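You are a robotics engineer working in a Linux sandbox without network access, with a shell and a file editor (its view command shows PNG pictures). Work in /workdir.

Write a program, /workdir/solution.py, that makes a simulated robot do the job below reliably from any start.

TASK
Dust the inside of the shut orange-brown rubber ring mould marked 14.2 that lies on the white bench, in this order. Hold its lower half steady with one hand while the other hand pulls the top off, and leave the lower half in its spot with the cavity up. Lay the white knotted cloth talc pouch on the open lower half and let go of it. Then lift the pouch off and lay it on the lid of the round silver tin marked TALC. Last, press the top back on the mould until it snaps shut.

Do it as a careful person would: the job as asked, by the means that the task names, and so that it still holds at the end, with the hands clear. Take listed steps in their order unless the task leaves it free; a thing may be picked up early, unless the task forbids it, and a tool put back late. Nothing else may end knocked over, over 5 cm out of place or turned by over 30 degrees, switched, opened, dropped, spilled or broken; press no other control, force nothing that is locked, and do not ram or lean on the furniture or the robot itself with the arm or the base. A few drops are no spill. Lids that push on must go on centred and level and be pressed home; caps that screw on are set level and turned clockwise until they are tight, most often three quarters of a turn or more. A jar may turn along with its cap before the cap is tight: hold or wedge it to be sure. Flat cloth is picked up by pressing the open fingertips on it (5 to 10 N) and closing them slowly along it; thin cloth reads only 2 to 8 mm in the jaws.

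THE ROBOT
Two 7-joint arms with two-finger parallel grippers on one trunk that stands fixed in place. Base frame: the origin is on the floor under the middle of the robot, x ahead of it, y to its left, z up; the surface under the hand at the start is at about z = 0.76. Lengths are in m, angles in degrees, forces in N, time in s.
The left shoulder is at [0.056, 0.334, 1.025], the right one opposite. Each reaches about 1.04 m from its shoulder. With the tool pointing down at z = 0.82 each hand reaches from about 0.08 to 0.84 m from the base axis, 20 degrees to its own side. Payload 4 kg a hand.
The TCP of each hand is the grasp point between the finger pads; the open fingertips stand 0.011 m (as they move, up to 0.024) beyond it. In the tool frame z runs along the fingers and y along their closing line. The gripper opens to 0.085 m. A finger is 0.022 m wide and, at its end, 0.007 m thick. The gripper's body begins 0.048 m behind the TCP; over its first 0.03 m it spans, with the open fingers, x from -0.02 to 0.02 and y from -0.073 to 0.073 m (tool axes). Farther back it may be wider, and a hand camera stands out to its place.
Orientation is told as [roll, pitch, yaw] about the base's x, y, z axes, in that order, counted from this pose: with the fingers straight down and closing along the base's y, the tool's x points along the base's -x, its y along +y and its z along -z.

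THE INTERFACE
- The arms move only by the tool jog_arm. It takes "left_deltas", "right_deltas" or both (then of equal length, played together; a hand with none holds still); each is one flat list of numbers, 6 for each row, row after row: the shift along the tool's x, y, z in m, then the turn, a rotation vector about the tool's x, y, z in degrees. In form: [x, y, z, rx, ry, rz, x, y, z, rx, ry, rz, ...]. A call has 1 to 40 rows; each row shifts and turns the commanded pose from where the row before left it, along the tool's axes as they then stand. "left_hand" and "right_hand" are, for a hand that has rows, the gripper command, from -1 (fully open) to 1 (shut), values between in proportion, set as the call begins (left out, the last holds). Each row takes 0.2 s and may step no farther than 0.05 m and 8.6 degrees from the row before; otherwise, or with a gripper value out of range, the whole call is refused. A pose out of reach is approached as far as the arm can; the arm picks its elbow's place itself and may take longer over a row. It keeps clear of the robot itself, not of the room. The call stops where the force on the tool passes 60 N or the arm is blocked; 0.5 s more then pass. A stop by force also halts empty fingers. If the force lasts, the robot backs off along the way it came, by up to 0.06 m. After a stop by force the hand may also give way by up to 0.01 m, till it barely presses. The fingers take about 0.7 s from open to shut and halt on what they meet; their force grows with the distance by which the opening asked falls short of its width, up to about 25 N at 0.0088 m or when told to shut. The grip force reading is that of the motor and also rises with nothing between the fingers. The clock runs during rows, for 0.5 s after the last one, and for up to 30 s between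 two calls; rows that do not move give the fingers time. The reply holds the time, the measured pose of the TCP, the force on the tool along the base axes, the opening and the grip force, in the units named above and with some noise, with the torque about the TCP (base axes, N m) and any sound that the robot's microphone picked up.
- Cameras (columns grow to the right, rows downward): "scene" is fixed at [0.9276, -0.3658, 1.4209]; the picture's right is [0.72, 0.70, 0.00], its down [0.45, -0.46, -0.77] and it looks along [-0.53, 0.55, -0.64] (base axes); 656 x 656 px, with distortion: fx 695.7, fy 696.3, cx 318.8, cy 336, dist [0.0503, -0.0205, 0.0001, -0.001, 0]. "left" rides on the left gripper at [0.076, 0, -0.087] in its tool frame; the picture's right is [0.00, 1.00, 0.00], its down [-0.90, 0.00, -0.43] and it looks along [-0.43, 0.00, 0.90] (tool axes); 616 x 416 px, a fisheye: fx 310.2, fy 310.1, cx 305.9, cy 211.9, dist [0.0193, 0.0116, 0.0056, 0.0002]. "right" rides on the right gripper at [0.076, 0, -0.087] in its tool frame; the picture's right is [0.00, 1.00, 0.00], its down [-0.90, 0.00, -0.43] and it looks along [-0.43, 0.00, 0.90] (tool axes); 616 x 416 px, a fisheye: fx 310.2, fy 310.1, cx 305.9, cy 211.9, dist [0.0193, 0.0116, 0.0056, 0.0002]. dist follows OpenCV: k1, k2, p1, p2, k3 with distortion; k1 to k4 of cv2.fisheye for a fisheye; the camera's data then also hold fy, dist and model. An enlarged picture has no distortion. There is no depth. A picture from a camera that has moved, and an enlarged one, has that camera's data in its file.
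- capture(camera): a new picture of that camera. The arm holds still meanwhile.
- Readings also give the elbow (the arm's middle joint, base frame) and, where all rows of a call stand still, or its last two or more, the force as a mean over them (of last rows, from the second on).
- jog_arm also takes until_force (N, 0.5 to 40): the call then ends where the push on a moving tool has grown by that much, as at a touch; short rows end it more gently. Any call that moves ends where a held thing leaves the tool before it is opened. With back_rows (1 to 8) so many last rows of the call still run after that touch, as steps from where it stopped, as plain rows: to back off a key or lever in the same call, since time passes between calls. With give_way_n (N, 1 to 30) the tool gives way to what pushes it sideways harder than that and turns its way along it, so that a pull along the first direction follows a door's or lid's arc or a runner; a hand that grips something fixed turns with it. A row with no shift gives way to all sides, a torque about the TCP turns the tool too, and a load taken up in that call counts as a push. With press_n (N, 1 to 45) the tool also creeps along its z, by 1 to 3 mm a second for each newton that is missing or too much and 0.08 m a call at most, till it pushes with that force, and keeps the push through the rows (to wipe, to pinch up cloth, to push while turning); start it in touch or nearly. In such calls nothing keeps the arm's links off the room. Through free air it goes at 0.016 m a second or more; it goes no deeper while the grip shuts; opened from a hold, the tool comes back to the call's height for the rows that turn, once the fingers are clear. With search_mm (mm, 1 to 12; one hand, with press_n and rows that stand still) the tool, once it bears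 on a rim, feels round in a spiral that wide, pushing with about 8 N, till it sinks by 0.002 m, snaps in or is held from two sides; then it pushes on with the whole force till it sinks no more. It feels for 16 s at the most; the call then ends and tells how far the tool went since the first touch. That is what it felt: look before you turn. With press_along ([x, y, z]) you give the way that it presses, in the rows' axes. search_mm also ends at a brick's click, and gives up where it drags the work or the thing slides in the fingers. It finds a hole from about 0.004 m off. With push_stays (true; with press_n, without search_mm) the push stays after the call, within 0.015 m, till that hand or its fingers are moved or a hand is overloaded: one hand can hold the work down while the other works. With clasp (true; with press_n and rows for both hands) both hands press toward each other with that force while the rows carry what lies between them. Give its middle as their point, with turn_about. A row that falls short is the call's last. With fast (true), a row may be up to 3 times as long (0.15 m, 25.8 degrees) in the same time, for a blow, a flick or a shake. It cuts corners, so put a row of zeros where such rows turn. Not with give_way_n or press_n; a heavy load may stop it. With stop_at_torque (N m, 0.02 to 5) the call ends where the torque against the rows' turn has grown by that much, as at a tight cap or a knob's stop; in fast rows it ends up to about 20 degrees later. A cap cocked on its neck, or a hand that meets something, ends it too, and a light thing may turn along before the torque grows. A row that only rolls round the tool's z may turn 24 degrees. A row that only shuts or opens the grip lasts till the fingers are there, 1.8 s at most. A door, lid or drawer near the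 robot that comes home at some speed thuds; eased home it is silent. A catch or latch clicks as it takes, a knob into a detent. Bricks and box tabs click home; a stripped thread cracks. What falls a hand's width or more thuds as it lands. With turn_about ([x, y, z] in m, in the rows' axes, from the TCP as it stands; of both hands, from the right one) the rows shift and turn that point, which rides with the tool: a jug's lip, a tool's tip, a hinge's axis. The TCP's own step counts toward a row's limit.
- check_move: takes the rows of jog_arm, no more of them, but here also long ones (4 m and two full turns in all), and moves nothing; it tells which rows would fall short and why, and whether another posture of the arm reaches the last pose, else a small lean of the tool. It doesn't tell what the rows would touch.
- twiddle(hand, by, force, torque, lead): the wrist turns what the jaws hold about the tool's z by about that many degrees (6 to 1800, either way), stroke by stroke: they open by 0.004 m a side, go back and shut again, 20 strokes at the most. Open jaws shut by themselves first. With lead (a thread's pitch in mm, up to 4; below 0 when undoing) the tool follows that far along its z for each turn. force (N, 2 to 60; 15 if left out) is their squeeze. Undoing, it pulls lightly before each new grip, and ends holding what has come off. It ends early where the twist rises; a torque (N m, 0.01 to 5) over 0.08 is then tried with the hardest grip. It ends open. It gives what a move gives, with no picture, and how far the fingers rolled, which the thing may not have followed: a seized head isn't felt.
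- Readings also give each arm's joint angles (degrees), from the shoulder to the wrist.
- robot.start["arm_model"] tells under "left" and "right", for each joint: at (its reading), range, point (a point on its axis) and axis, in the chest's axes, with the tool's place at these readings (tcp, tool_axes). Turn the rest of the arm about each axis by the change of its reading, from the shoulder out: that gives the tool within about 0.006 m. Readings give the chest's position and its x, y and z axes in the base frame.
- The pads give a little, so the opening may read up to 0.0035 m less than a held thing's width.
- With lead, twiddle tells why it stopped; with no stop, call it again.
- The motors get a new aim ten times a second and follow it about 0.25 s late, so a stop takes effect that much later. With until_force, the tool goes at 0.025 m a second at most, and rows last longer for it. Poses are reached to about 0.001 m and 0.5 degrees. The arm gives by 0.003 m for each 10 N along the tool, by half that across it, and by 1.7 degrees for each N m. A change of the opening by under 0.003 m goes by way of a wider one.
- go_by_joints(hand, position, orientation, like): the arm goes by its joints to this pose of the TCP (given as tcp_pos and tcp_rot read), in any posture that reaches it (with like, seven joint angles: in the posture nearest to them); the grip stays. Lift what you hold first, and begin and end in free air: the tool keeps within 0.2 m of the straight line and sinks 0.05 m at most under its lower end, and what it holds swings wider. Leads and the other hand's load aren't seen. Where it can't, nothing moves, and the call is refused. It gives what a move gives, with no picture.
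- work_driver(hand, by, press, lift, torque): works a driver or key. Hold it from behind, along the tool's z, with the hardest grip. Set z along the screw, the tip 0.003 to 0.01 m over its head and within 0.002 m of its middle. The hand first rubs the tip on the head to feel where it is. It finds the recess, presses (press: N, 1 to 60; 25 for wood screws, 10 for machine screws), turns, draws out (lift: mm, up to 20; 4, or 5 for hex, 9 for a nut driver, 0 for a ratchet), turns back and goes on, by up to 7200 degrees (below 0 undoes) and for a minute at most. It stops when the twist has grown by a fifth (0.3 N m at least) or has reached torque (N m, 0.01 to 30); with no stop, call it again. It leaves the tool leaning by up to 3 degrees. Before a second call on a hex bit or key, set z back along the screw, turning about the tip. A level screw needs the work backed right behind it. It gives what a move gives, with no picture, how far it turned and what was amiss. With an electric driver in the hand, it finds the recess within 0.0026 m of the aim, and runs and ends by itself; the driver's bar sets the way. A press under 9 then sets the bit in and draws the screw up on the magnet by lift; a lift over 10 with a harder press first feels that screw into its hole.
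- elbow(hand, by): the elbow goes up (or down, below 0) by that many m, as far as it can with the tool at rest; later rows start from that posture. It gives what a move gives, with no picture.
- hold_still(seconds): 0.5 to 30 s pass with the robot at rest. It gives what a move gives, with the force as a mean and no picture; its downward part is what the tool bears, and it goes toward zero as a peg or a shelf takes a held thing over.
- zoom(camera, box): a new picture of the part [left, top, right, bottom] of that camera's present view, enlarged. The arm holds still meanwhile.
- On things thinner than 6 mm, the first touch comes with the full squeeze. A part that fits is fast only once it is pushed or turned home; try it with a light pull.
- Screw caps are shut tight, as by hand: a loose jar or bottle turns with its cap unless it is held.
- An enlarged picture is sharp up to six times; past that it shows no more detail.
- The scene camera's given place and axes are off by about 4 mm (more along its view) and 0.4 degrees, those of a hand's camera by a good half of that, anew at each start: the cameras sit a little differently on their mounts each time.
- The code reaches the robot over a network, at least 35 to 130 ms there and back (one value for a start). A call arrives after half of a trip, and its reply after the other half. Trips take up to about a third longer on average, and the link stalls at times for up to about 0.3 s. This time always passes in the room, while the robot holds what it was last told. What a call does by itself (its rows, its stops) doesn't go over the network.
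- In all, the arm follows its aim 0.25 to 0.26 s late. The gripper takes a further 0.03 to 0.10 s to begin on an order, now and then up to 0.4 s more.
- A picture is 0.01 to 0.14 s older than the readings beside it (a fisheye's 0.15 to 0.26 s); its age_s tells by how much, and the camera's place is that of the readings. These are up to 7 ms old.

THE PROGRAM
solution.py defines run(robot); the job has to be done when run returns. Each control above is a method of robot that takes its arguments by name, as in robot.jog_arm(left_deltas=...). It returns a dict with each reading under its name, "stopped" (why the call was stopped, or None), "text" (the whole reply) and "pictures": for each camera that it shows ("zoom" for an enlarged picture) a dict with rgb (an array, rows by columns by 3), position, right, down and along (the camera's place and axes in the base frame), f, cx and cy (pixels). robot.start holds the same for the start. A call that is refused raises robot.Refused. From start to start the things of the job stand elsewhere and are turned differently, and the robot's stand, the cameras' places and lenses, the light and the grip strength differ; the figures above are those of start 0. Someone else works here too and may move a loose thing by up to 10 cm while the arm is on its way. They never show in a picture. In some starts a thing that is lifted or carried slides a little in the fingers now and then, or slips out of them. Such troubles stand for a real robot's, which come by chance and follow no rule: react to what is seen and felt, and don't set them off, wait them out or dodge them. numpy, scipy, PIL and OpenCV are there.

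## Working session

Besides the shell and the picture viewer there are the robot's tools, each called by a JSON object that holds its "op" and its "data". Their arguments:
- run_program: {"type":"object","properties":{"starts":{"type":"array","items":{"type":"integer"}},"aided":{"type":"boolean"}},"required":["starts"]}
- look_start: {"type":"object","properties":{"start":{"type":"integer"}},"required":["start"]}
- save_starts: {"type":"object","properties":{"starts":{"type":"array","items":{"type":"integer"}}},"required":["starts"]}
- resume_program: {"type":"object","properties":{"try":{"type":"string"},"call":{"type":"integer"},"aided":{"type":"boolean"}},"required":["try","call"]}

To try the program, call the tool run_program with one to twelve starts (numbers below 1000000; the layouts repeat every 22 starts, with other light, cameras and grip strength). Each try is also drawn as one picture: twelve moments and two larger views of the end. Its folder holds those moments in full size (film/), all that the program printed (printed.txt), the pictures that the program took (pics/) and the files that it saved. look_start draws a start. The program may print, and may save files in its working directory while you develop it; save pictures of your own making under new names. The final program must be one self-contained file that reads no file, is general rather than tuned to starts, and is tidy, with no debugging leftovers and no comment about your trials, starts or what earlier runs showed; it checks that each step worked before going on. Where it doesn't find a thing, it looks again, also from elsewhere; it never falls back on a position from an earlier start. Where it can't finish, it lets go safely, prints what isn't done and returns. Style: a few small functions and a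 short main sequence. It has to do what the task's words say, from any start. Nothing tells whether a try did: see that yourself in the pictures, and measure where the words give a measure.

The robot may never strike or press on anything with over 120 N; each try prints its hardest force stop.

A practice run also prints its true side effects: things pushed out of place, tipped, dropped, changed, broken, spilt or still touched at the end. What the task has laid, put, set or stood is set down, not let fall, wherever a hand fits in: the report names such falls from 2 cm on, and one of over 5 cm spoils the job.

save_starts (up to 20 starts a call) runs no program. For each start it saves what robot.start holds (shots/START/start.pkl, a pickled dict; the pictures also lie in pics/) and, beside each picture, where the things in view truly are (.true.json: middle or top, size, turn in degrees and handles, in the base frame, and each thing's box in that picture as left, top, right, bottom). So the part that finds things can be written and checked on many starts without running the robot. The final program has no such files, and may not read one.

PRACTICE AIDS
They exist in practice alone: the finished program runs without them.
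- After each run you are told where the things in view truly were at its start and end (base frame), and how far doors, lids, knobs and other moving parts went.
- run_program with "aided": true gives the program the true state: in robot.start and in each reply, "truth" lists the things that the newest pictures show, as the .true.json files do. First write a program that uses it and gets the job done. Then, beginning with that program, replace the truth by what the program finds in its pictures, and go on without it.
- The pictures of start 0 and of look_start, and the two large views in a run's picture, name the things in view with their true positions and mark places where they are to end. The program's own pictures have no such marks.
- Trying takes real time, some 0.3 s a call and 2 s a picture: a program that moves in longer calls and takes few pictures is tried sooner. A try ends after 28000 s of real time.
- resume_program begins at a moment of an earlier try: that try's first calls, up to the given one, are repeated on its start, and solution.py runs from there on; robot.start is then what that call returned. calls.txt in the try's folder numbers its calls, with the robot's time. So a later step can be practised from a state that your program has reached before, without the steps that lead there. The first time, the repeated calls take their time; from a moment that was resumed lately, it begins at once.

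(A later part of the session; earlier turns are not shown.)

```bash
cd /workdir && ls && ls runs | tail -20 && wc -l src/* && cat src/a_head.py src/b_see.py
```

```text
dev
pics
runs
shots
solution.py
src
start0
view
014_start7
014_start9
015_start9
016_start3
017_start3
018_start3
019_start3
020_start15
020_start19
020_start23
020_start27
020_start39
020_start8
021_start104
021_start19
021_start210
021_start321
021_start430
021_start545
022_start321
   57 src/a_head.py
  224 src/b_see.py
  141 src/c_move.py
  338 src/d_job.py
  760 total
"""Dust the ring mould: open it, lay the talc pouch on it, put the pouch on the tin, shut it.

The right hand steadies the lower half while the left pulls the top off and lays it aside.
The left hand carries the pouch, and the right hand presses the top back on.
Lengths are in m and angles in degrees; places are in the base frame, heights count from the bench.
"""
import re
from collections import namedtuple
from contextlib import suppress

import cv2
import numpy as np
from scipy.optimize import least_squares
from scipy.spatial.transform import Rotation

BENCH = 0.76
LENGTH, WIDTH, HALF, BEVEL = 0.068, 0.050, 0.0175, 0.0025  # one half of the mould
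POUCH_LENGTH, POUCH_WIDTH = 0.185, 0.052
LID_RADIUS, LABEL_RADIUS, TIN_HEIGHT = 0.056, 0.040, 0.023
OPEN, FINGER_WIDTH = 0.085, 0.022
CAMERA = np.array([0.076, 0.0, -0.087])  # in the tool's axes
REACH = 0.9  # how far out the hands work
CLEAR, CARRY = 0.13, 0.11  # heights at which an empty hand, and the pouch's drooping ends, pass over everything
UP = np.array([0.0, 0.0, 1.0])

# A thing's middle, the heading of its long side, the height of its upper face and its tilt.
Place = namedtuple("Place", "xy yaw height tilt", defaults=(0.0, 0.0))


class Mishap(Exception):
    """A step went wrong in a way that a fresh look and another try may mend."""


def check(condition, problem):
    if not condition:
        raise Mishap(problem)


def heading(yaw):
    return np.array([np.cos(np.radians(yaw)), np.sin(np.radians(yaw))])


def bearing(xy):
    return np.degrees(np.arctan2(xy[1], xy[0]))


def nearest_turn(yaw, wanted, period=180):
    """The angle nearest to `wanted` that differs from `yaw` by whole periods."""
    return wanted + (yaw - wanted + period / 2) % period - period / 2


def gap(a, b):
    return float(np.linalg.norm(np.subtract(a, b)))


def above(xy, height):
    return np.append(xy, BENCH + height)


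# ---------------------------------------------------------------- seeing

def lens(picture):
    matrix = np.array([[picture["f"], 0, picture["cx"]], [0, picture["fy"], picture["cy"]], [0, 0, 1.0]])
    return matrix, np.array(picture["dist"], float), np.array([picture[key] for key in ("right", "down", "along")])


def to_pixels(picture, points):
    matrix, dist, axes = lens(picture)
    local = (points - picture["position"]) @ axes.T
    off_axis = np.hypot(local[..., 0], local[..., 1]) + 1e-9
    angle = np.arctan2(off_axis, local[..., 2])
    scale = angle * np.polyval([*dist[::-1], 1], angle ** 2) / off_axis
    return local[..., :2] * scale[..., None] * matrix.diagonal()[:2] + matrix[:2, 2]


def to_rays(picture, pixels):
    matrix, dist, axes = lens(picture)
    flat = cv2.fisheye.undistortPoints(pixels[:, None].astype(float), matrix, dist)[:, 0]
    return np.column_stack([flat, np.ones(len(flat))]) @ axes


def on_plane(picture, rays, height):
    eye = picture["position"]
    return eye[:2] + rays[:, :2] * (BENCH + height - eye[2]) / np.minimum(rays[:, 2:], -1e-3)


def grid_around(middle, half, cell):
    steps = cell * np.arange(-round(half / cell), round(half / cell) + 1)
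    return np.dstack(np.meshgrid(middle[0] + steps, middle[1] + steps, indexing="ij"))


def top_view(picture, image, grid, height):
    """What `image` shows at the grid's places, were they at that height."""
    pixels = to_pixels(picture, np.dstack([grid, np.full(grid.shape[:2], BENCH + height)]))
    return cv2.remap(image, pixels.astype(np.float32), None, cv2.INTER_LINEAR)


def blur(image, sigma):
    return cv2.GaussianBlur(image.astype(np.float32), (0, 0), sigma)


def correlate(image, pattern):
    return cv2.filter2D(image, -1, pattern, borderType=cv2.BORDER_CONSTANT)


def orange(rgb):
    red, green, blue = cv2.split(blur(rgb, 0.7))
    total = red + green + blue + 12
    warmth = (red - blue) / total
    white = np.median(warmth[total >= np.percentile(total, 70)])
    hue = (green - blue) / np.maximum(red - blue, 1)
    return np.uint8((warmth > white + 0.09) & (hue > 0.08) & (hue < 0.62) & (total > 60))


def black(rgb):
    value = blur(rgb.max(2), 1)
    return cv2.morphologyEx(np.uint8(value < 0.27 * np.percentile(value, 75)), cv2.MORPH_OPEN, np.ones((5, 5)))


def orange_rims(picture):
    """For each orange patch in reach, the rays to its rim, save where a finger or the frame cuts it."""
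    mask = cv2.morphologyEx(orange(picture["rgb"]), cv2.MORPH_OPEN, np.ones((3, 3)))
    hidden = cv2.dilate(black(picture["rgb"]) & (1 - mask), np.ones((7, 7)))
    hidden[:2], hidden[-2:], hidden[:, :2], hidden[:, -2:] = 1, 1, 1, 1
    for contour in cv2.findContours(mask, cv2.RETR_EXTERNAL, cv2.CHAIN_APPROX_NONE)[0]:
        pixels = contour[:, 0][hidden[contour[:, 0, 1], contour[:, 0, 0]] == 0]
        if cv2.contourArea(contour) > 500 and len(pixels) > 60:
            rays = to_rays(picture, pixels)
            rim = on_plane(picture, rays, HALF)
            if np.linalg.norm(rim, axis=1).max() < REACH and 0.04 < np.ptp(rim, axis=0).max() < 0.2:
                yield rays


CORNERS = np.array(list(np.ndindex(2, 2, 2))) * 2 - 1
ROUNDING = np.array([step / np.linalg.norm(step) for step in np.ndindex(3, 3, 3) if any(step)])


def outside(picture, rays, block, thickness):
    """How far each ray passes outside the outline of a bevelled block."""
    shape = CORNERS[:, None] * (np.array([LENGTH, WIDTH, thickness]) / 2 - BEVEL + BEVEL * ROUNDING)
    turn = Rotation.from_euler("xz", [block.tilt, block.yaw], degrees=True)
    points = turn.apply(shape.reshape(-1, 3)) + above(block.xy, block.height - thickness / 2)
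    flat = on_plane(picture, points - picture["position"], HALF)
    hull = flat[cv2.convexHull(np.float32(flat), returnPoints=False)[:, 0]]
    sides = np.roll(hull, -1, 0) - hull
    normals = sides[:, ::-1] * [1, -1] / np.linalg.norm(sides, axis=1, keepdims=True)
    return (on_plane(picture, rays, HALF) @ normals.T - (hull * normals).sum(1)).max(1)


def fit_block(picture, rays, height, thickness, free=3):
    """The block whose outline follows the rays, and its misfit. `free` 4 fits its height too, 5 its tilt."""
    rim = on_plane(picture, rays, height - thickness / 2)
    middle = (rim.min(0) + rim.max(0)) / 2

    def block(values):
        x, y, yaw, lift, tilt = np.pad(values, (0, 5 - free))
        return Place(middle + [x / 1000, y / 1000], yaw, height + lift / 1000, tilt)

    fits = [least_squares(lambda values: 1000 * outside(picture, rays, block(values), thickness),
                          [0, 0, yaw, 0, 0][:free], loss="soft_l1", f_scale=0.4, max_nfev=30) for yaw in (-50, 10, 70)]
    best = min(fits, key=lambda fit: fit.cost)
    return block(best.x), np.abs(best.fun).mean() / 1000


def fine_detail(rgb):
    grey = np.log(rgb.mean(2) + 10)
    return blur(grey, 1) - blur(grey, 2.2)


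def shows_cavity(picture, half):
    """Whether the middle of a half shows sharp detail: the cavity has it, the plain top has not."""
    return top_view(picture, fine_detail(picture["rgb"]), grid_around(half.xy, 0.012, 0.0005), HALF).std() > 0.025


def find_shut_mould(picture):
    """The shut mould at the height that it seems to have, or None."""
    for rays in sorted(orange_rims(picture), key=len, reverse=True):
        block, misfit = fit_block(picture, rays, 2 * HALF, 2 * HALF, free=4)
        if misfit < 0.001 and abs(block.height - 2 * HALF) < 0.02:
            return block


def find_halves(picture):
    """The lower half and the top where they are shut or lie apart, each None if it is not seen so."""
    lower = top = None
    for rays in sorted(orange_rims(picture), key=len):
        stack, stack_misfit = fit_block(picture, rays, 2 * HALF, 2 * HALF)
        half, half_misfit = fit_block(picture, rays, HALF, HALF)
        if stack_misfit < min(half_misfit, 0.0007) and not shows_cavity(picture, stack):
            lower, top = stack._replace(height=HALF), stack
        elif half_misfit < 0.001 and shows_cavity(picture, half):
            lower = half
        elif half_misfit < 0.001:
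            top = half
    return lower, top


def find_heap(pictures, last_lower):
    """The lower half and the top where they touch, from their joint outline in several pictures; else two Nones."""
    views = [(picture, rays[::3]) for picture in pictures for rays in orange_rims(picture)]
    if len(views) < len(pictures):
        return None, None

    def halves(values):
        return (Place(last_lower.xy + values[0:2] / 1000, last_lower.yaw + values[2], HALF),
                Place(last_lower.xy + values[3:5] / 1000, last_lower.yaw + values[5], values[6] / 1000, values[7]))

    def misses(values):
        return 1000 * np.hstack([np.min([outside(*view, half, HALF) for half in halves(values)], 0) for view in views])

    rim = np.vstack([on_plane(*view, HALF) for view in views])
    away = 1000 * (rim.min(0) + rim.max(0) - 2 * last_lower.xy)
    poses = [(1000 * HALF, 0), (1500 * HALF, 25), (1500 * HALF, -25), (2000 * HALF, 0)]
    best = min((least_squares(misses, [0, 0, 0, *away, 0, *pose], loss="soft_l1", f_scale=0.4, max_nfev=30)
                for pose in poses), key=lambda fit: fit.cost)
    return halves(best.x) if np.abs(best.fun).mean() < 1.2 else (None, None)


def whitish(rgb):
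    colour = blur(rgb, 1.5) + 10
    bright = colour.sum(2)
    colour /= bright[..., None]
    white = np.median(colour[bright >= np.percentile(bright, 60)], axis=0)
    return np.uint8((bright > 0.18 * np.percentile(bright, 85)) & (np.abs(colour - white).sum(2) < 0.14))


def raised_cloth(pictures, grid):
    """Where the pictures' fine detail is white and agrees best at a height well above the bench."""
    heights = np.arange(0, 0.09, 0.0025)
    details = [np.tanh(fine_detail(picture["rgb"]) / 0.02) for picture in pictures]
    matches = []
    for height in heights:
        a, b, c = (top_view(picture, detail, grid, height) for picture, detail in zip(pictures, details))
        weakest = np.min([blur(a * b, 3), blur(b * c, 3), blur(c * a, 3)], 0)
        matches.append(3 * weakest / (blur(a * a + b * b + c * c, 3) + 0.03))
    height, match = heights[np.argmax(matches, 0)], np.max(matches, 0)
    white = top_view(pictures[0], whitish(pictures[0]["rgb"]), grid, height)
    return (match > 0.4) & (match > matches[0] + 0.25) & (height > 0.018) & (white > 0)


def outside_pouch(offsets, yaw):
    along = np.maximum(np.abs(offsets @ heading(yaw)) - (POUCH_LENGTH - POUCH_WIDTH) / 2, 0)
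    return np.hypot(along, offsets @ heading(yaw + 90)) - POUCH_WIDTH / 2


def find_pouch(pictures, near, cell=0.0015):
    """The pouch-shaped heap of folds in three pictures, or None."""
    grid = grid_around(near, 0.24, cell)
    raised = raised_cloth(pictures, grid)
    cloth, spots = blur(raised, 1)[::2, ::2], grid[::2, ::2].reshape(-1, 2)
    nearby, best = np.linalg.norm(spots - near, axis=1) < 0.16, (0, 0, 0)
    for yaw in range(0, 180, 6):
        distance = outside_pouch(grid_around([0, 0], 0.12, 2 * cell), yaw)
        inside, around = distance < 0, (distance > 0.008) & (distance < 0.025)
        scores = correlate(cloth, inside / inside.sum() - around / around.sum()).ravel() * nearby
        best = max(best, (scores.max(), yaw, scores.argmax()))
    score, yaw, middle = best[0], best[1], spots[best[2]]
    if score < 0.4:
        return None
    for _ in range(3):
        mine = raised & (outside_pouch(grid - middle, yaw) < 0.008)
        middle = grid[mine].mean(0)
        yaw = bearing(np.linalg.eigh(np.cov(grid[mine].T))[1][:, 1])
    return Place(middle, yaw)


def find_tin(picture, near, cell=0.0015):
    """Where edges run round both the lid's rim and its label, or None."""
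    grid = grid_around(near, 0.24, cell)
    slopes = [np.gradient(np.log(blur(plane, 1) + 10)) for plane in cv2.split(top_view(picture, picture["rgb"], grid, TIN_HEIGHT))]
    edges = sum((along_x + 1j * along_y) ** 2 for along_x, along_y in slopes)
    edges /= np.abs(edges) + 0.0002
    x, y = cv2.split(grid_around([0, 0], LID_RADIUS + 0.006, cell))
    scores = []
    for radius in (LID_RADIUS, LABEL_RADIUS):
        ring = np.exp(-((np.hypot(x, y) - radius) / 0.002) ** 2)
        ring = ring / ring.sum() * np.exp(2j * np.arctan2(y, x))
        scores.append(correlate(edges.real, ring.real) + correlate(edges.imag, ring.imag))
    score = (np.minimum(*scores) + np.mean(scores, 0)) / 2
    if score.max() > 0.58:
        return Place(grid.reshape(-1, 2)[score.argmax()], 0, TIN_HEIGHT)
```

```bash
cd /workdir && cat src/c_move.py src/d_job.py
```

```text
# ---------------------------------------------------------------- moving

def tool_axes(pitch, yaw, roll=0.0):
    return Rotation.from_euler("xyz", [roll, pitch, yaw], degrees=True).as_matrix() @ np.diag([-1.0, 1.0, -1.0])


def tip_reach(width):
    """How far the fingertips stand beyond the TCP: they advance on an arc as they shut."""
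    return 0.057 * np.sqrt(1 - (width / 0.114 - 0.094) ** 2) - 0.0323


def grip_point(xy, lowest, pitch, yaw, width):
    """The TCP that has the fingertips over `xy` at this opening, their lowest corner at the height `lowest`."""
    tips = above(xy, lowest + FINGER_WIDTH / 2 * abs(np.sin(np.radians(pitch))))
    return tips - tool_axes(pitch, yaw)[:, 2] * tip_reach(width)


class Link:
    """Passes calls to the robot; keeps the newest readings and what the mould's catch last sounded like."""

    def __init__(self, robot):
        self.robot, self.readings, self.shut = robot, dict(robot.start), True

    def call(self, control, **arguments):
        reply = getattr(self.robot, control)(**arguments)
        self.readings.update(reply)
        for sound in re.findall(r"\b(snap|pop)\b", " ".join(re.findall(r"heard:.*", reply["text"]))):
            self.shut = sound == "snap"
        return reply


class Hand:
    """One arm with its gripper and camera. Its yaw counts on past 180, so the wrist turns the way it can."""

    def __init__(self, link, name):
        self.link, self.name = link, name
        self.home = {"position": self.position, "orientation": self.read("tcp_rot"), "like": self.read("joint angles")}
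        _, self.pitch, self.yaw = self.home["orientation"]
        self.camera_shift = np.zeros(3)

    def read(self, key):
        return np.array(self.link.readings[f"{self.name}_{key}"], float)

    @property
    def position(self):
        return self.read("tcp_pos")

    @property
    def axes(self):
        roll, pitch, yaw = self.read("tcp_rot")
        return tool_axes(pitch, yaw, roll)

    @property
    def width(self):
        return float(self.read("gripper_width"))

    def jog(self, rows, **options):
        """Plays rows; returns why they were stopped, if they were."""
        for first in range(0, len(rows), 40):
            options[f"{self.name}_deltas"] = np.ravel(rows[first:first + 40]).tolist()
            stopped = self.link.call("jog_arm", **options)["stopped"]
            if stopped:
                return stopped

    def move(self, position, pitch=None, yaw=None, step=0.035, within=0.012):
        """Goes in a straight line through free air, `step` to a row."""
        pitch, yaw = (self.pitch if pitch is None else pitch), (self.yaw if yaw is None else yaw)
        shift, axes, rows = position - self.position, self.axes, []
        legs = int(abs(yaw - self.yaw) // 150) + 1
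        for leg_pitch, leg_yaw in np.linspace([self.pitch, self.yaw], [pitch, yaw], legs + 1)[1:]:
            turn = Rotation.from_matrix(axes.T @ tool_axes(leg_pitch, leg_yaw)).as_rotvec(degrees=True)
            count = int(max(np.linalg.norm(shift) / legs / step, np.linalg.norm(turn) / 8)) + 1
            for _ in range(count):
                rows.append([*(axes.T @ shift / legs / count), *(turn / count)])
                axes = axes @ Rotation.from_rotvec(turn / count, degrees=True).as_matrix()
        stopped = self.jog(rows + [[0] * 6])
        _, self.pitch, reached = self.read("tcp_rot")
        self.yaw = nearest_turn(reached, (self.yaw + yaw) / 2, 360)
        check(not stopped, f"the {self.name} hand was {stopped}")
        check(gap(self.position, position) < within, f"the {self.name} hand fell short of its aim")
        self.pitch, self.yaw = pitch, yaw

    def settle(self, position, pitch=None, yaw=None, step=0.02, within=0.0007):
        """Moves, then works off what is left of the error."""
        for _ in range(5):
            self.move(position, pitch, yaw, step)
            if gap(self.position, position) < within:
                break

    def shift(self, by, step=0.02, **options):
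        count = int(np.linalg.norm(by) / step) + 1
        return self.jog([[*(self.axes.T @ by / count), 0, 0, 0]] * count, **options)

    def touch_down(self, depth):
        """Sinks until it meets something; tells whether it did."""
        return bool(self.shift(-depth * UP, 0.002, until_force=3))

    def creep(self, position):
        """Covers the last stretch to a grip slowly, and stops at any touch."""
        check(not self.shift(position - self.position, 0.004, until_force=4), f"the {self.name} hand met something")

    def grip(self, *widths):
        for width in widths:
            self.jog([[0] * 6], **{f"{self.name}_hand": float(np.clip(1 - 2 * width / OPEN, -1, 1))})

    def holds(self, thinnest, thickest):
        return thinnest < self.width < thickest and self.read("finger_force") > 3

    def rise(self, height):
        if self.position[2] < BENCH + height - 0.005:
            self.move(above(self.position[:2], height))

    def let_go(self):
        """Sets down what it holds, opens, backs off along its fingers and rises."""
        spare = self.position[2] - BENCH - 0.015
        if self.holds(0.003, OPEN) and spare > 0.006:
            self.touch_down(spare)
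        if self.width < OPEN - 0.003:
            self.grip(OPEN)
        if self.position[2] < BENCH + 0.09:
            self.shift(0.005 * UP - 0.04 * self.axes[:, 2])
        self.rise(CLEAR)

    def unwind(self):
        """Where the wrist has wound up to a joint's end, goes back to the posture that it began in."""
        if np.abs(self.read("joint angles")[4:]).max() > 170:
            self.shift(self.home["position"] - self.position)
            self.link.call("go_by_joints", hand=self.name, **{key: value.tolist() for key, value in self.home.items()})
            _, self.pitch, self.yaw = self.home["orientation"]

    def look(self):
        picture = self.link.call("capture", camera=self.name)["pictures"][self.name]
        return {**picture, "position": picture["position"] + self.axes @ self.camera_shift}

    def look_from(self, xy, height, pitch, yaw):
        """A picture with the TCP at that height and the camera straight over `xy`."""
        self.rise(min(height, CLEAR))
        self.move(above(xy - (tool_axes(pitch, yaw) @ CAMERA)[:2], height), pitch, yaw, within=0.04)
        return self.look()


# ---------------------------------------------------------------- finding the things

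class Job:
    """The two hands, and where the things were last seen."""

    def __init__(self, robot):
        self.link = Link(robot)
        self.left, self.right = Hand(self.link, "left"), Hand(self.link, "right")
        self.lower = self.top = self.pouch = self.tin = self.pouch_home = None

    def side(self):
        """The direction across the mould, toward the robot's left."""
        return heading(self.lower.yaw + 90)

    def park(self, hand):
        """Takes a hand up and out to its own side of the mould, where it is not in the other's way."""
        outward = 1 if hand is self.left else -1
        if outward * (hand.position[1] - self.lower.xy[1]) < 0.28:
            hand.rise(CLEAR)
            pitch, yaw, out = (30, 180, 0.3) if hand is self.left else (0, -90, 0.42)
            hand.move(above(self.lower.xy + [-0.07, outward * out], 0.2), pitch, yaw)


def search(look_at, places, name):
    """Looks at one place after another, and follows a find until it is seen from close by."""
    for near in places:
        for _ in range(3):
            found = look_at(near)
            if not found:
                break
            if gap(found.xy, near) < 0.04:
                return found
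            near = found.xy
    raise Mishap(f"the {name} was not found")


def survey_mould(job):
    """Finds the shut mould, then sees it from opposite sides: the mean is its place, the rest the camera's error."""
    right = job.right

    def look_at(near, yaw=0, height=0.14):
        return find_shut_mould(right.look_from(near - 0.04 * heading(yaw), height, 0, yaw))

    rough = search(look_at, np.array([[0.5, -0.1], [0.4, -0.2], [0.4, 0.0], [0.62, -0.2], [0.62, 0.0]]), "mould")
    first, second = (look_at(rough.xy, yaw, 0.105) for yaw in (0, -180))
    check(first and second and gap(first.xy, second.xy) < 0.015, "the mould is no longer where it was")
    middle = (first.xy + second.xy) / 2
    right.camera_shift += right.axes.T @ (above(middle, 2 * HALF) - above(second.xy, second.height))
    job.lower = Place(middle, nearest_turn(second.yaw, 0), HALF)
    job.top = job.lower._replace(height=2 * HALF)


def locate_mould(job):
    """Finds both halves from above with the right hand."""
    def view(xy, height=0.14):
        return job.right.look_from(xy, height, 0, -90)

    def look_at(near):
        lower, top = find_halves(view(near + [0, 0.02]))
        if not lower and not top:
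            lower, top = find_heap([view(near + eye) for eye in ([-0.09, 0], [0, 0.09], [0.09, 0])], job.lower)
        if not lower or not top:
            lower, top = find_halves(view(near, 0.26))
        if lower and top:
            job.top = top._replace(yaw=nearest_turn(top.yaw, job.top.yaw))
            return lower._replace(yaw=nearest_turn(lower.yaw, job.lower.yaw))

    job.park(job.left)
    job.lower = search(look_at, job.lower.xy + [[0, 0], [0, 0.1], [0.08, 0], [0, -0.1]], "mould")


def look_ahead(job, near, offset):
    """A picture from the left hand, which leans the more the farther out it looks."""
    pitch = np.interp(near[0], [0.45, 0.6], [15, 30])
    job.park(job.right)
    return job.left.look_from(near + offset + [0.005 * (30 - pitch), 0], 0.16, pitch, 180)


def vantages(job, last, spread):
    """Where a thing was last seen, then places spread over the bench round the mould."""
    return ([last.xy] if last else []) + list(job.lower.xy + np.array(spread))


def locate_pouch(job):
    def look_at(near):
        offsets = [[-0.04, 0], [-0.08, 0.025], [-0.08, -0.025]]
        return find_pouch([look_ahead(job, near, offset) for offset in offsets], near)

    spread = [[0.02, 0.18], [0.02, 0.34], [0.14, 0.16], [0.12, 0.0], [0.0, -0.05]]
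    job.pouch = search(look_at, vantages(job, job.pouch, spread), "pouch")
    job.pouch_home = job.pouch_home or job.pouch


def locate_tin(job):
    def look_at(near):
        return find_tin(look_ahead(job, near, [-0.06, 0]), near)

    spread = [[0.18, 0.16], [0.18, 0.0], [0.05, 0.3], [0.03, 0.13], [0.26, 0.2]]
    job.tin = search(look_at, vantages(job, job.tin, spread), "tin")


def patch(xy, yaw, length, width):
    """Points that fill a rectangle round `xy`."""
    steps = np.array(list(np.ndindex(13, 5))) / [12, 4] - 0.5
    return xy + steps * [length, width] @ [heading(yaw), heading(yaw + 90)]


def finger_sweep(xy, yaw):
    """The ground that the fingers pass over as they shut along `yaw`."""
    return patch(xy, yaw, OPEN + 0.018, FINGER_WIDTH + 0.006)


def reach_over(points, half):
    local = (points - half.xy) @ np.transpose([heading(half.yaw), heading(half.yaw + 90)])
    return (np.abs(local) < [LENGTH / 2, WIDTH / 2]).all(1).any()


# ---------------------------------------------------------------- the mould

def grip_half(hand):
    """Shuts gently, and only as far as gives the full force: the fingers would strike a half that slipped out."""
    hand.grip(LENGTH + 0.003, LENGTH - 0.002, LENGTH - 0.009)


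def holds_half(hand):
    return hand.holds(LENGTH - 0.005, LENGTH + 0.003)


def lay_top_aside(job, hand):
    """Carries the top, held just clear of the lower half, low to the right of it and sets it down."""
    held = hand.position[:2] - job.top.xy
    height = hand.position[2] - BENCH
    hand.move(above(job.lower.xy - 0.065 * job.side() + held, height), step=0.015)
    hand.move(above(job.lower.xy - 0.11 * job.side() + held, height - 0.01), step=0.015)
    hand.let_go()


def pull_top_off(job):
    """The right hand grips the lower half's ends from the side, the left the top's from above, and pulls."""
    left, right = job.left, job.right
    middle, yaw, side = job.lower.xy, job.lower.yaw, np.append(job.side(), 0)
    hold = grip_point(middle - 0.0215 * job.side(), 0.001, 60, yaw - 90, LENGTH)
    pull = grip_point(middle + 0.002 * job.side(), HALF + 0.003, -18, yaw + 270, LENGTH)
    right.move(hold - 0.05 * side + 0.05 * UP, 60, yaw - 90)
    left.move(pull + 0.06 * side + 0.12 * UP, -18, yaw + 270)
    right.move(hold - 0.03 * side + 0.006 * UP)
    left.move(pull + 0.012 * side + 0.04 * UP)
    right.creep(hold + 0.002 * UP)
    left.creep(pull)
    _, top = find_halves(right.look())
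    check(top and gap(top.xy, middle) < 0.004, "the mould is no longer where it was")
    right.settle(hold)
    left.settle(pull)
    grip_half(left)
    right.grip(LENGTH + 0.003)
    for squeeze in (0.0015, 0.005):  # the pads reach past the parting line, so they squeeze no harder than they must
        right.grip(LENGTH - squeeze)
        check(holds_half(left) and right.width > LENGTH - 0.001, "the hands missed the mould")
        left.shift(0.006 * UP, 0.0016)
        if not job.link.shut:
            break
    left.move(pull + 0.022 * UP, step=0.003)
    check(holds_half(left) and right.width > LENGTH - 0.001, "the top did not come off")
    right.let_go()
    job.park(right)
    left.move(pull + 0.011 * UP)
    lay_top_aside(job, left)


def grip_top(job):
    """The right hand takes the top by its ends from above, beside the lower half if it can, else over it."""
    right, top = job.right, job.top
    spots = [top.xy + shift * heading(top.yaw + 90) for shift in (0, 0.005, -0.005, 0.01, -0.01)]
    free = [xy for xy in spots if not reach_over(finger_sweep(xy, top.yaw), job.lower)]
    grip = grip_point(free[0] if free else top.xy, 0.004 if free else HALF + 0.004, 0, top.yaw - 90, LENGTH)
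    right.move(grip + 0.04 * UP, 0, top.yaw - 90)
    right.creep(grip + 0.002 * UP)
    right.settle(grip)
    grip_half(right)
    check(holds_half(right), "the hand missed the top")


def top_in_the_way(job):
    return reach_over(patch(job.top.xy, job.top.yaw, LENGTH + 0.014, WIDTH + 0.014), job.lower)


def open_mould(job):
    """Gets the top off the lower half, whether it is shut or just rests on it, and onto the bench beside it."""
    if job.lower:
        locate_mould(job)
    else:
        survey_mould(job)
    if not top_in_the_way(job):
        return
    if gap(job.top.xy, job.lower.xy) < 0.003:
        pull_top_off(job)
    else:
        grip_top(job)
        job.right.shift((3 * HALF - job.top.height) * UP, 0.004)
        lay_top_aside(job, job.right)
    locate_mould(job)
    check(not top_in_the_way(job), "the top still rests on the lower half")


def aim_top(job):
    """Sees the held top and the lower half in one picture; gives the TCP's place and yaw that align them."""
    right = job.right
    picture = right.look()
    rims = sorted(orange_rims(picture), key=lambda rays: gap(on_plane(picture, rays, 2 * HALF).mean(0), right.position[:2]))
    check(holds_half(right) and len(rims) > 1, "the two halves are not both in view")
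    top, top_misfit = fit_block(picture, rims[0], right.position[2] - BENCH - 0.007, HALF, free=5)
    lower, lower_misfit = fit_block(picture, rims[1], HALF, HALF)
    check(top_misfit < 0.0015 and abs(top.tilt) < 6, "the top is askew in the fingers")
    check(lower_misfit < 0.001 and gap(lower.xy, job.lower.xy) < 0.01, "the lower half is no longer where it was")
    turn = nearest_turn(lower.yaw - top.yaw, 0)
    offset = right.position[:2] - top.xy
    return lower.xy + gap(offset, 0) * heading(bearing(offset) + turn), nearest_turn(right.read("tcp_rot")[2], right.yaw, 360) + turn


def shut_mould(job):
    right = job.right
    open_mould(job)
    grip_top(job)
    seated = right.position[2] - BENCH + HALF
    right.shift((HALF + 0.013) * UP)
    for _ in range(3):
        right.move(above(job.lower.xy - 0.065 * job.side(), seated + 0.013), 0, job.lower.yaw - 90, step=0.015)
        xy, yaw = aim_top(job)
        right.move(above(xy, seated + 0.013), 0, yaw, step=0.015)
        right.settle(above(xy, seated + 0.008))
        check(right.touch_down(0.018) and holds_half(right), "the top did not meet the lower half")
        right.jog([[0] * 6] * 6, press_n=14)
        if job.link.shut:
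            break
        right.shift(0.012 * UP, 0.004)
    check(job.link.shut, "the top did not snap on")
    right.grip(OPEN)
    locate_mould(job)
    check(job.link.shut and gap(job.top.xy, job.lower.xy) < 0.003, "the mould did not stay shut")


# ---------------------------------------------------------------- the pouch

def holds_pouch(hand):
    return hand.holds(0.004, 0.045)


def pick_pouch(job):
    """Pinches the pouch in the middle and lifts it; gives the TCP's height over what the pouch lay on."""
    left = job.left
    locate_pouch(job)
    xy, yaw = job.pouch.xy, nearest_turn(job.pouch.yaw, bearing(job.pouch.xy))
    lean = np.interp(gap(xy, 0), [0.5, 0.7], [30, 42])
    sweep = finger_sweep(xy, yaw + 90)
    floor = HALF if reach_over(sweep, job.lower) or reach_over(sweep, job.top) else 0
    if job.tin and np.linalg.norm(sweep - job.tin.xy, axis=1).min() < LID_RADIUS:
        floor = TIN_HEIGHT
    grip = np.append(xy, grip_point(xy, floor + 0.004, lean, 180 + yaw, 0.012)[2])
    left.move(grip + 0.06 * UP - 0.03 * np.append(heading(yaw), 0), lean, 180 + yaw)
    if left.shift(grip - left.position, 0.004, until_force=4):
        left.shift(0.004 * UP)
    left.grip(0)
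    check(holds_pouch(left), "the hand missed the pouch")
    left.move(above(xy, CARRY), step=0.015)
    return grip[2] - BENCH - floor


def carry_pouch(job, goal):
    """Takes the pouch to `goal` and lets go of it there; gives the height at which it came to rest."""
    left = job.left
    resting = pick_pouch(job)
    check(holds_pouch(left), "the pouch slipped out")
    left.move(above(goal.xy, CARRY), yaw=180 + nearest_turn(goal.yaw, bearing(goal.xy)), step=0.02)
    job.pouch = goal
    check(holds_pouch(left), "the pouch slipped out")
    left.move(above(goal.xy, resting + 0.05), step=0.01)
    left.touch_down(0.05)
    height = left.position[2] - BENCH - resting
    left.grip(OPEN)
    left.rise(CLEAR)
    return height


def lay_pouch_on(job, target):
    felt = carry_pouch(job, target)
    check(felt > target.height, "there was nothing under the pouch")
    locate_pouch(job)
    check(gap(job.pouch.xy, target.xy) < 0.022, "the pouch does not lie squarely on it")


def uncover(job, locate):
    """Finds a thing; if the pouch may be hiding it, that goes back to where it first lay."""
    try:
        locate(job)
    except Mishap:
        locate_pouch(job)
        carry_pouch(job, job.pouch_home)
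        locate(job)


def dust_mould(job):
    uncover(job, locate_mould)
    lay_pouch_on(job, job.lower)


def put_pouch_on_tin(job):
    uncover(job, locate_tin)
    lay_pouch_on(job, job.tin._replace(yaw=bearing(job.tin.xy - job.lower.xy)))


# ---------------------------------------------------------------- the job

def attempt(job, step, tries=6):
    """Does a step; after a mishap both hands let go and it begins afresh."""
    for _ in range(tries):
        try:
            step(job)
            return True
        except (Mishap, job.link.robot.Refused) as problem:
            print(f"{step.__name__}: {problem}")
        for hand in (job.left, job.right):
            with suppress(Mishap, job.link.robot.Refused):
                hand.let_go()
                hand.unwind()
    return False


def run(robot):
    job = Job(robot)
    steps = {"pull the top off": open_mould, "lay the pouch on the lower half": dust_mould,
             "lay the pouch on the tin": put_pouch_on_tin, "press the top back on": shut_mould}
    for done, step in enumerate(steps.values()):
        if not attempt(job, step):
            print("Not done:", "; ".join(list(steps)[done:]))
            return
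    print("Done.")
```

```bash
cd /workdir && cat dev/log.sh dev/sum.sh dev/spy.py dev/e1.py dev/exp.sh; ls runs/022_start321; wc -l runs/022_start321/log.txt; cat runs/022_start321/printed.txt | head -60
```

```text
# usage: log.sh run from to [width]
awk -v a=$2 -v b=$3 '{ if ($1+0>0) n=$1+0; if (n>=a && n<=b) print }' /workdir/runs/$1/log.txt | grep -v -E '^[0-9]+ look<[a-z_<]* *$' | sed -E -e 's/; the commanded pose is now the measured one//' -e 's/\(1 is at the shoulder\)//' -e 's/<[a-z_]+ t/ t/' | cut -c1-${4:-190}
# compact summary of spy runs
for r in "$@"; do echo "== $r"; grep -E "heard|PRINT|out of reach|left the tool|blocked|force" /workdir/runs/$r/log.txt | sed -E 's/ [LR] \[.*J\[[^]]*\]//' | cut -c1-200
python3 - <<X
import re
for h in 'LR':
    J=[eval(m) for l in open('/workdir/runs/$r/log.txt') for m in re.findall(' '+h+r' \[.*? J(\[[^]]*\])',l)]
    print(h,'j4max',max(j[3] for j in J),'j5',min(j[4] for j in J),max(j[4] for j in J),'j6',min(j[5] for j in J),max(j[5] for j in J),'j7',min(j[6] for j in J),max(j[6] for j in J),end=' | ')
print()
X
done


# ======== dev only
import json as _json
_LOG = open('log.txt', 'w')
def dbg(*a):
    _LOG.write(' '.join(str(x) for x in a) + '\n'); _LOG.flush()
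_NAMES = {'ring mould': 'low', 'mould top': 'top', 'talc pouch': 'pouch', 'talc tin lid': 'tin'}
class Spy:
    def __init__(s, r):
        s.r = r; s.start = r.start; s.Refused = r.Refused; s.T = {}; s.n = 0; s.last = {}; s.pics = []
        s.note(r.start)
    def note(s, rep):
        out = ''
        for t in rep.get('truth', []):
            k = _NAMES.get(t['name'])
            if k and not (k in ('low','top') and t['centre'][0] > 0.74 and t['centre'][1] > 0.4):
                s.T[k] = t
                v = t['centre'] + [t.get('yaw', 0), t.get('tilt', 0)]
                if k not in s.last or np.abs((np.array(v) - s.last[k]) * [1000, 1000, 1000, 1, 1]).max() > 1.5:
                    s.last[k] = v; out += f' {k}={v}'
        return out
    def __getattr__(s, name):
        def call(**k):
            import sys
            rep = getattr(s.r, name)(**k); s.n += 1
            f = sys._getframe(1); chain = []
            while f: chain.append(f.f_code.co_name); f = f.f_back
            chain = [c for c in chain[1:] if c not in ('jog', 'call', '<listcomp>', '<genexpr>', 'look_at', 'search', 'attempt', 'look_from')][:3]
            line = f'{s.n} {"<".join(chain)}'
            for h in ('left', 'right'):
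                if h + '_deltas' in k:
                    line += f' t{rep["time"]} {h[0].upper()} {rep[h+"_tcp_pos"]} {rep[h+"_tcp_rot"]} F{rep[h+"_contact_force"]} w{rep[h+"_gripper_width"]} g{rep[h+"_finger_force"]} J{[round(a) for a in rep.get(h+"_joint angles", [])]}'
            ex = [l for l in rep['text'].split('\n') if not l.startswith(('time', 'left_', 'right_', 'chest', 'left joints', 'right joints'))] if name == 'jog_arm' or 'heard' in rep['text'] else []
            ex = [l for l in ex if not l.startswith('stops so far')]
            ex = ['TOUCH' if 'as much as was asked' in l else l for l in ex]
            dbg(line, ex or '', s.note(rep))
            if name in ('capture', 'zoom'):
                s.pics.append({'n': s.n, 'cam': k['camera'], 'why': chain, 'truth': dict(s.T), 'tag': getattr(Spy, 'tag', '')}); _json.dump(s.pics, open('pics.json', 'w'))
            return rep
        return call
def _wrap(name):
    f = globals()[name]
    def g(*a, **k):
        r = f(*a, **k)
        def fmt(x):
            if isinstance(x, Place): return f'({x.xy[0]:.4f} {x.xy[1]:.4f} yaw {x.yaw:.1f} h {x.height:.4f} t {x.tilt:.1f})'
            if isinstance(x, tuple): return ' '.join(fmt(y) for y in x)
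            return str(x)
        dbg('   >', name, fmt(r))
        return r
    globals()[name] = g
for _n in ('find_shut_mould', 'find_halves', 'find_heap', 'find_pouch', 'find_tin', 'aim_top'): _wrap(_n)
_print = print
def print(*a):
    _print(*a); dbg('PRINT', *a)
_run = run
def run(robot):
    global SPY
    SPY = Spy(robot)
    _run(SPY)

def truth_place(k):
    t = SPY.T[k]; return np.array(t['centre']), t.get('yaw'), t.get('tilt')

def exp(job):
    L, R = job.left, job.right
    L.yaw = nearest_turn(L.yaw, 180, 360); R.yaw = -90
    R.move(above(R.position[:2], 0.14))
    R.look()
    job.lower = Place(np.array(SPY.T['low']['centre'][:2]), 0, HALF); job.top = Place(np.array(SPY.T['top']['centre'][:2]), 0, HALF)
    job.link.shut = False
    locate_mould(job)
    for off in DROPS:
        try:
            grip_top(job)
            seated = R.position[2] - BENCH + HALF
            R.shift((HALF + 0.013) * UP)
            R.move(above(job.lower.xy + off[:2], seated + 0.013), 0, job.lower.yaw - 90 + off[2], step=0.015)
            R.grip(OPEN); R.let_go()
            locate_mould(job)
            print('DROP', off, 'true', truth_place('low'), truth_place('top'), 'seen', job.lower.xy.round(4), round(job.lower.yaw), job.top.xy.round(4), round(job.top.yaw), round(job.top.height - HALF / 2 + BENCH, 4), round(job.top.tilt))
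        except Mishap as m:
            print('MISHAP', off, m, truth_place('low'), truth_place('top')); R.let_go()
        if not attempt(job, open_mould, 3): return
DROPS = [(0, -0.005, 0), (0.002, -0.014, 4), (0, -0.023, 0), (0, -0.03, -3), (0.004, -0.037, 0), (0, -0.044, 5), (0, -0.052, 0), (0.015, -0.012, -10), (0.003, 0.008, 0)]
# usage: exp.sh file  -> solution.py = src + spy helpers + experiment (defines exp(job))
cd /workdir; cat src/a_head.py src/b_see.py src/c_move.py src/d_job.py > solution.py
cat $1 >> solution.py
cat >> solution.py <<'X'

def run(robot):
    job = Job(robot)
    exp(job)
X
cat dev/spy.py >> solution.py
calls.txt
film
film.png
log.txt
pics
pics.json
printed.txt
solution.py
293 runs/022_start321/log.txt
MISHAP (0, -0.005, 0) the right hand was stopped in row 8 (right hand): the held thing left the tool; the commanded pose is now the measured one (array([ 0.52, -0.1 ,  0.77]), -90.0, 0) (array([ 0.519, -0.175,  0.769]), -90.0, 0)
DROP (0.002, -0.014, 4) true (array([ 0.52, -0.1 ,  0.77]), -90.0, 0) (array([ 0.523, -0.114,  0.788]), -85.0, 3) seen [ 0.5187 -0.1006] 0 [ 0.521  -0.1141] 5 0.788 -3
MISHAP (0, -0.023, 0) the right hand was stopped in row 7 (right hand): the held thing left the tool; the commanded pose is now the measured one (array([ 0.52, -0.1 ,  0.77]), -90.0, 0) (array([ 0.519, -0.172,  0.769]), -87.0, 0)
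DROP (0, -0.03, -3) true (array([ 0.52, -0.1 ,  0.77]), -90.0, 0) (array([ 0.517, -0.135,  0.781]), -92.0, 32) seen [ 0.5183 -0.1007] 1 [ 0.5159 -0.1347] -1 0.7818 30
MISHAP (0.004, -0.037, 0) the right hand was stopped in row 3 (right hand): the held thing left the tool; the commanded pose is now the measured one (array([ 0.519, -0.1  ,  0.77 ]), -90.0, 0) (array([ 0.515, -0.204,  0.769]), -90.0, 0)
MISHAP (0, -0.044, 5) the right hand was stopped in row 3 (right hand): the held thing left the tool; the commanded pose is now the measured one (array([ 0.519, -0.1  ,  0.77 ]), -90.0, 0) (array([ 0.513, -0.205,  0.769]), -90.0, 0)
MISHAP (0, -0.052, 0) the right hand was stopped in row 1 (right hand): the held thing left the tool; the commanded pose is now the measured one (array([ 0.519, -0.1  ,  0.77 ]), -90.0, 0) (array([ 0.509, -0.205,  0.769]), -89.0, 0)
DROP (0.015, -0.012, -10) true (array([ 0.519, -0.1  ,  0.77 ]), -90.0, 0) (array([ 0.532, -0.111,  0.788]), -99.0, 4) seen [ 0.5181 -0.1006] 0 [ 0.5302 -0.1111] -9 0.7868 -5
DROP (0.003, 0.008, 0) true (array([ 0.518, -0.1  ,  0.77 ]), -89.0, 0) (array([ 0.519, -0.091,  0.788]), -90.0, 3) seen [ 0.5165 -0.0997] 1 [ 0.5175 -0.0919] 1 0.7881 0
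```

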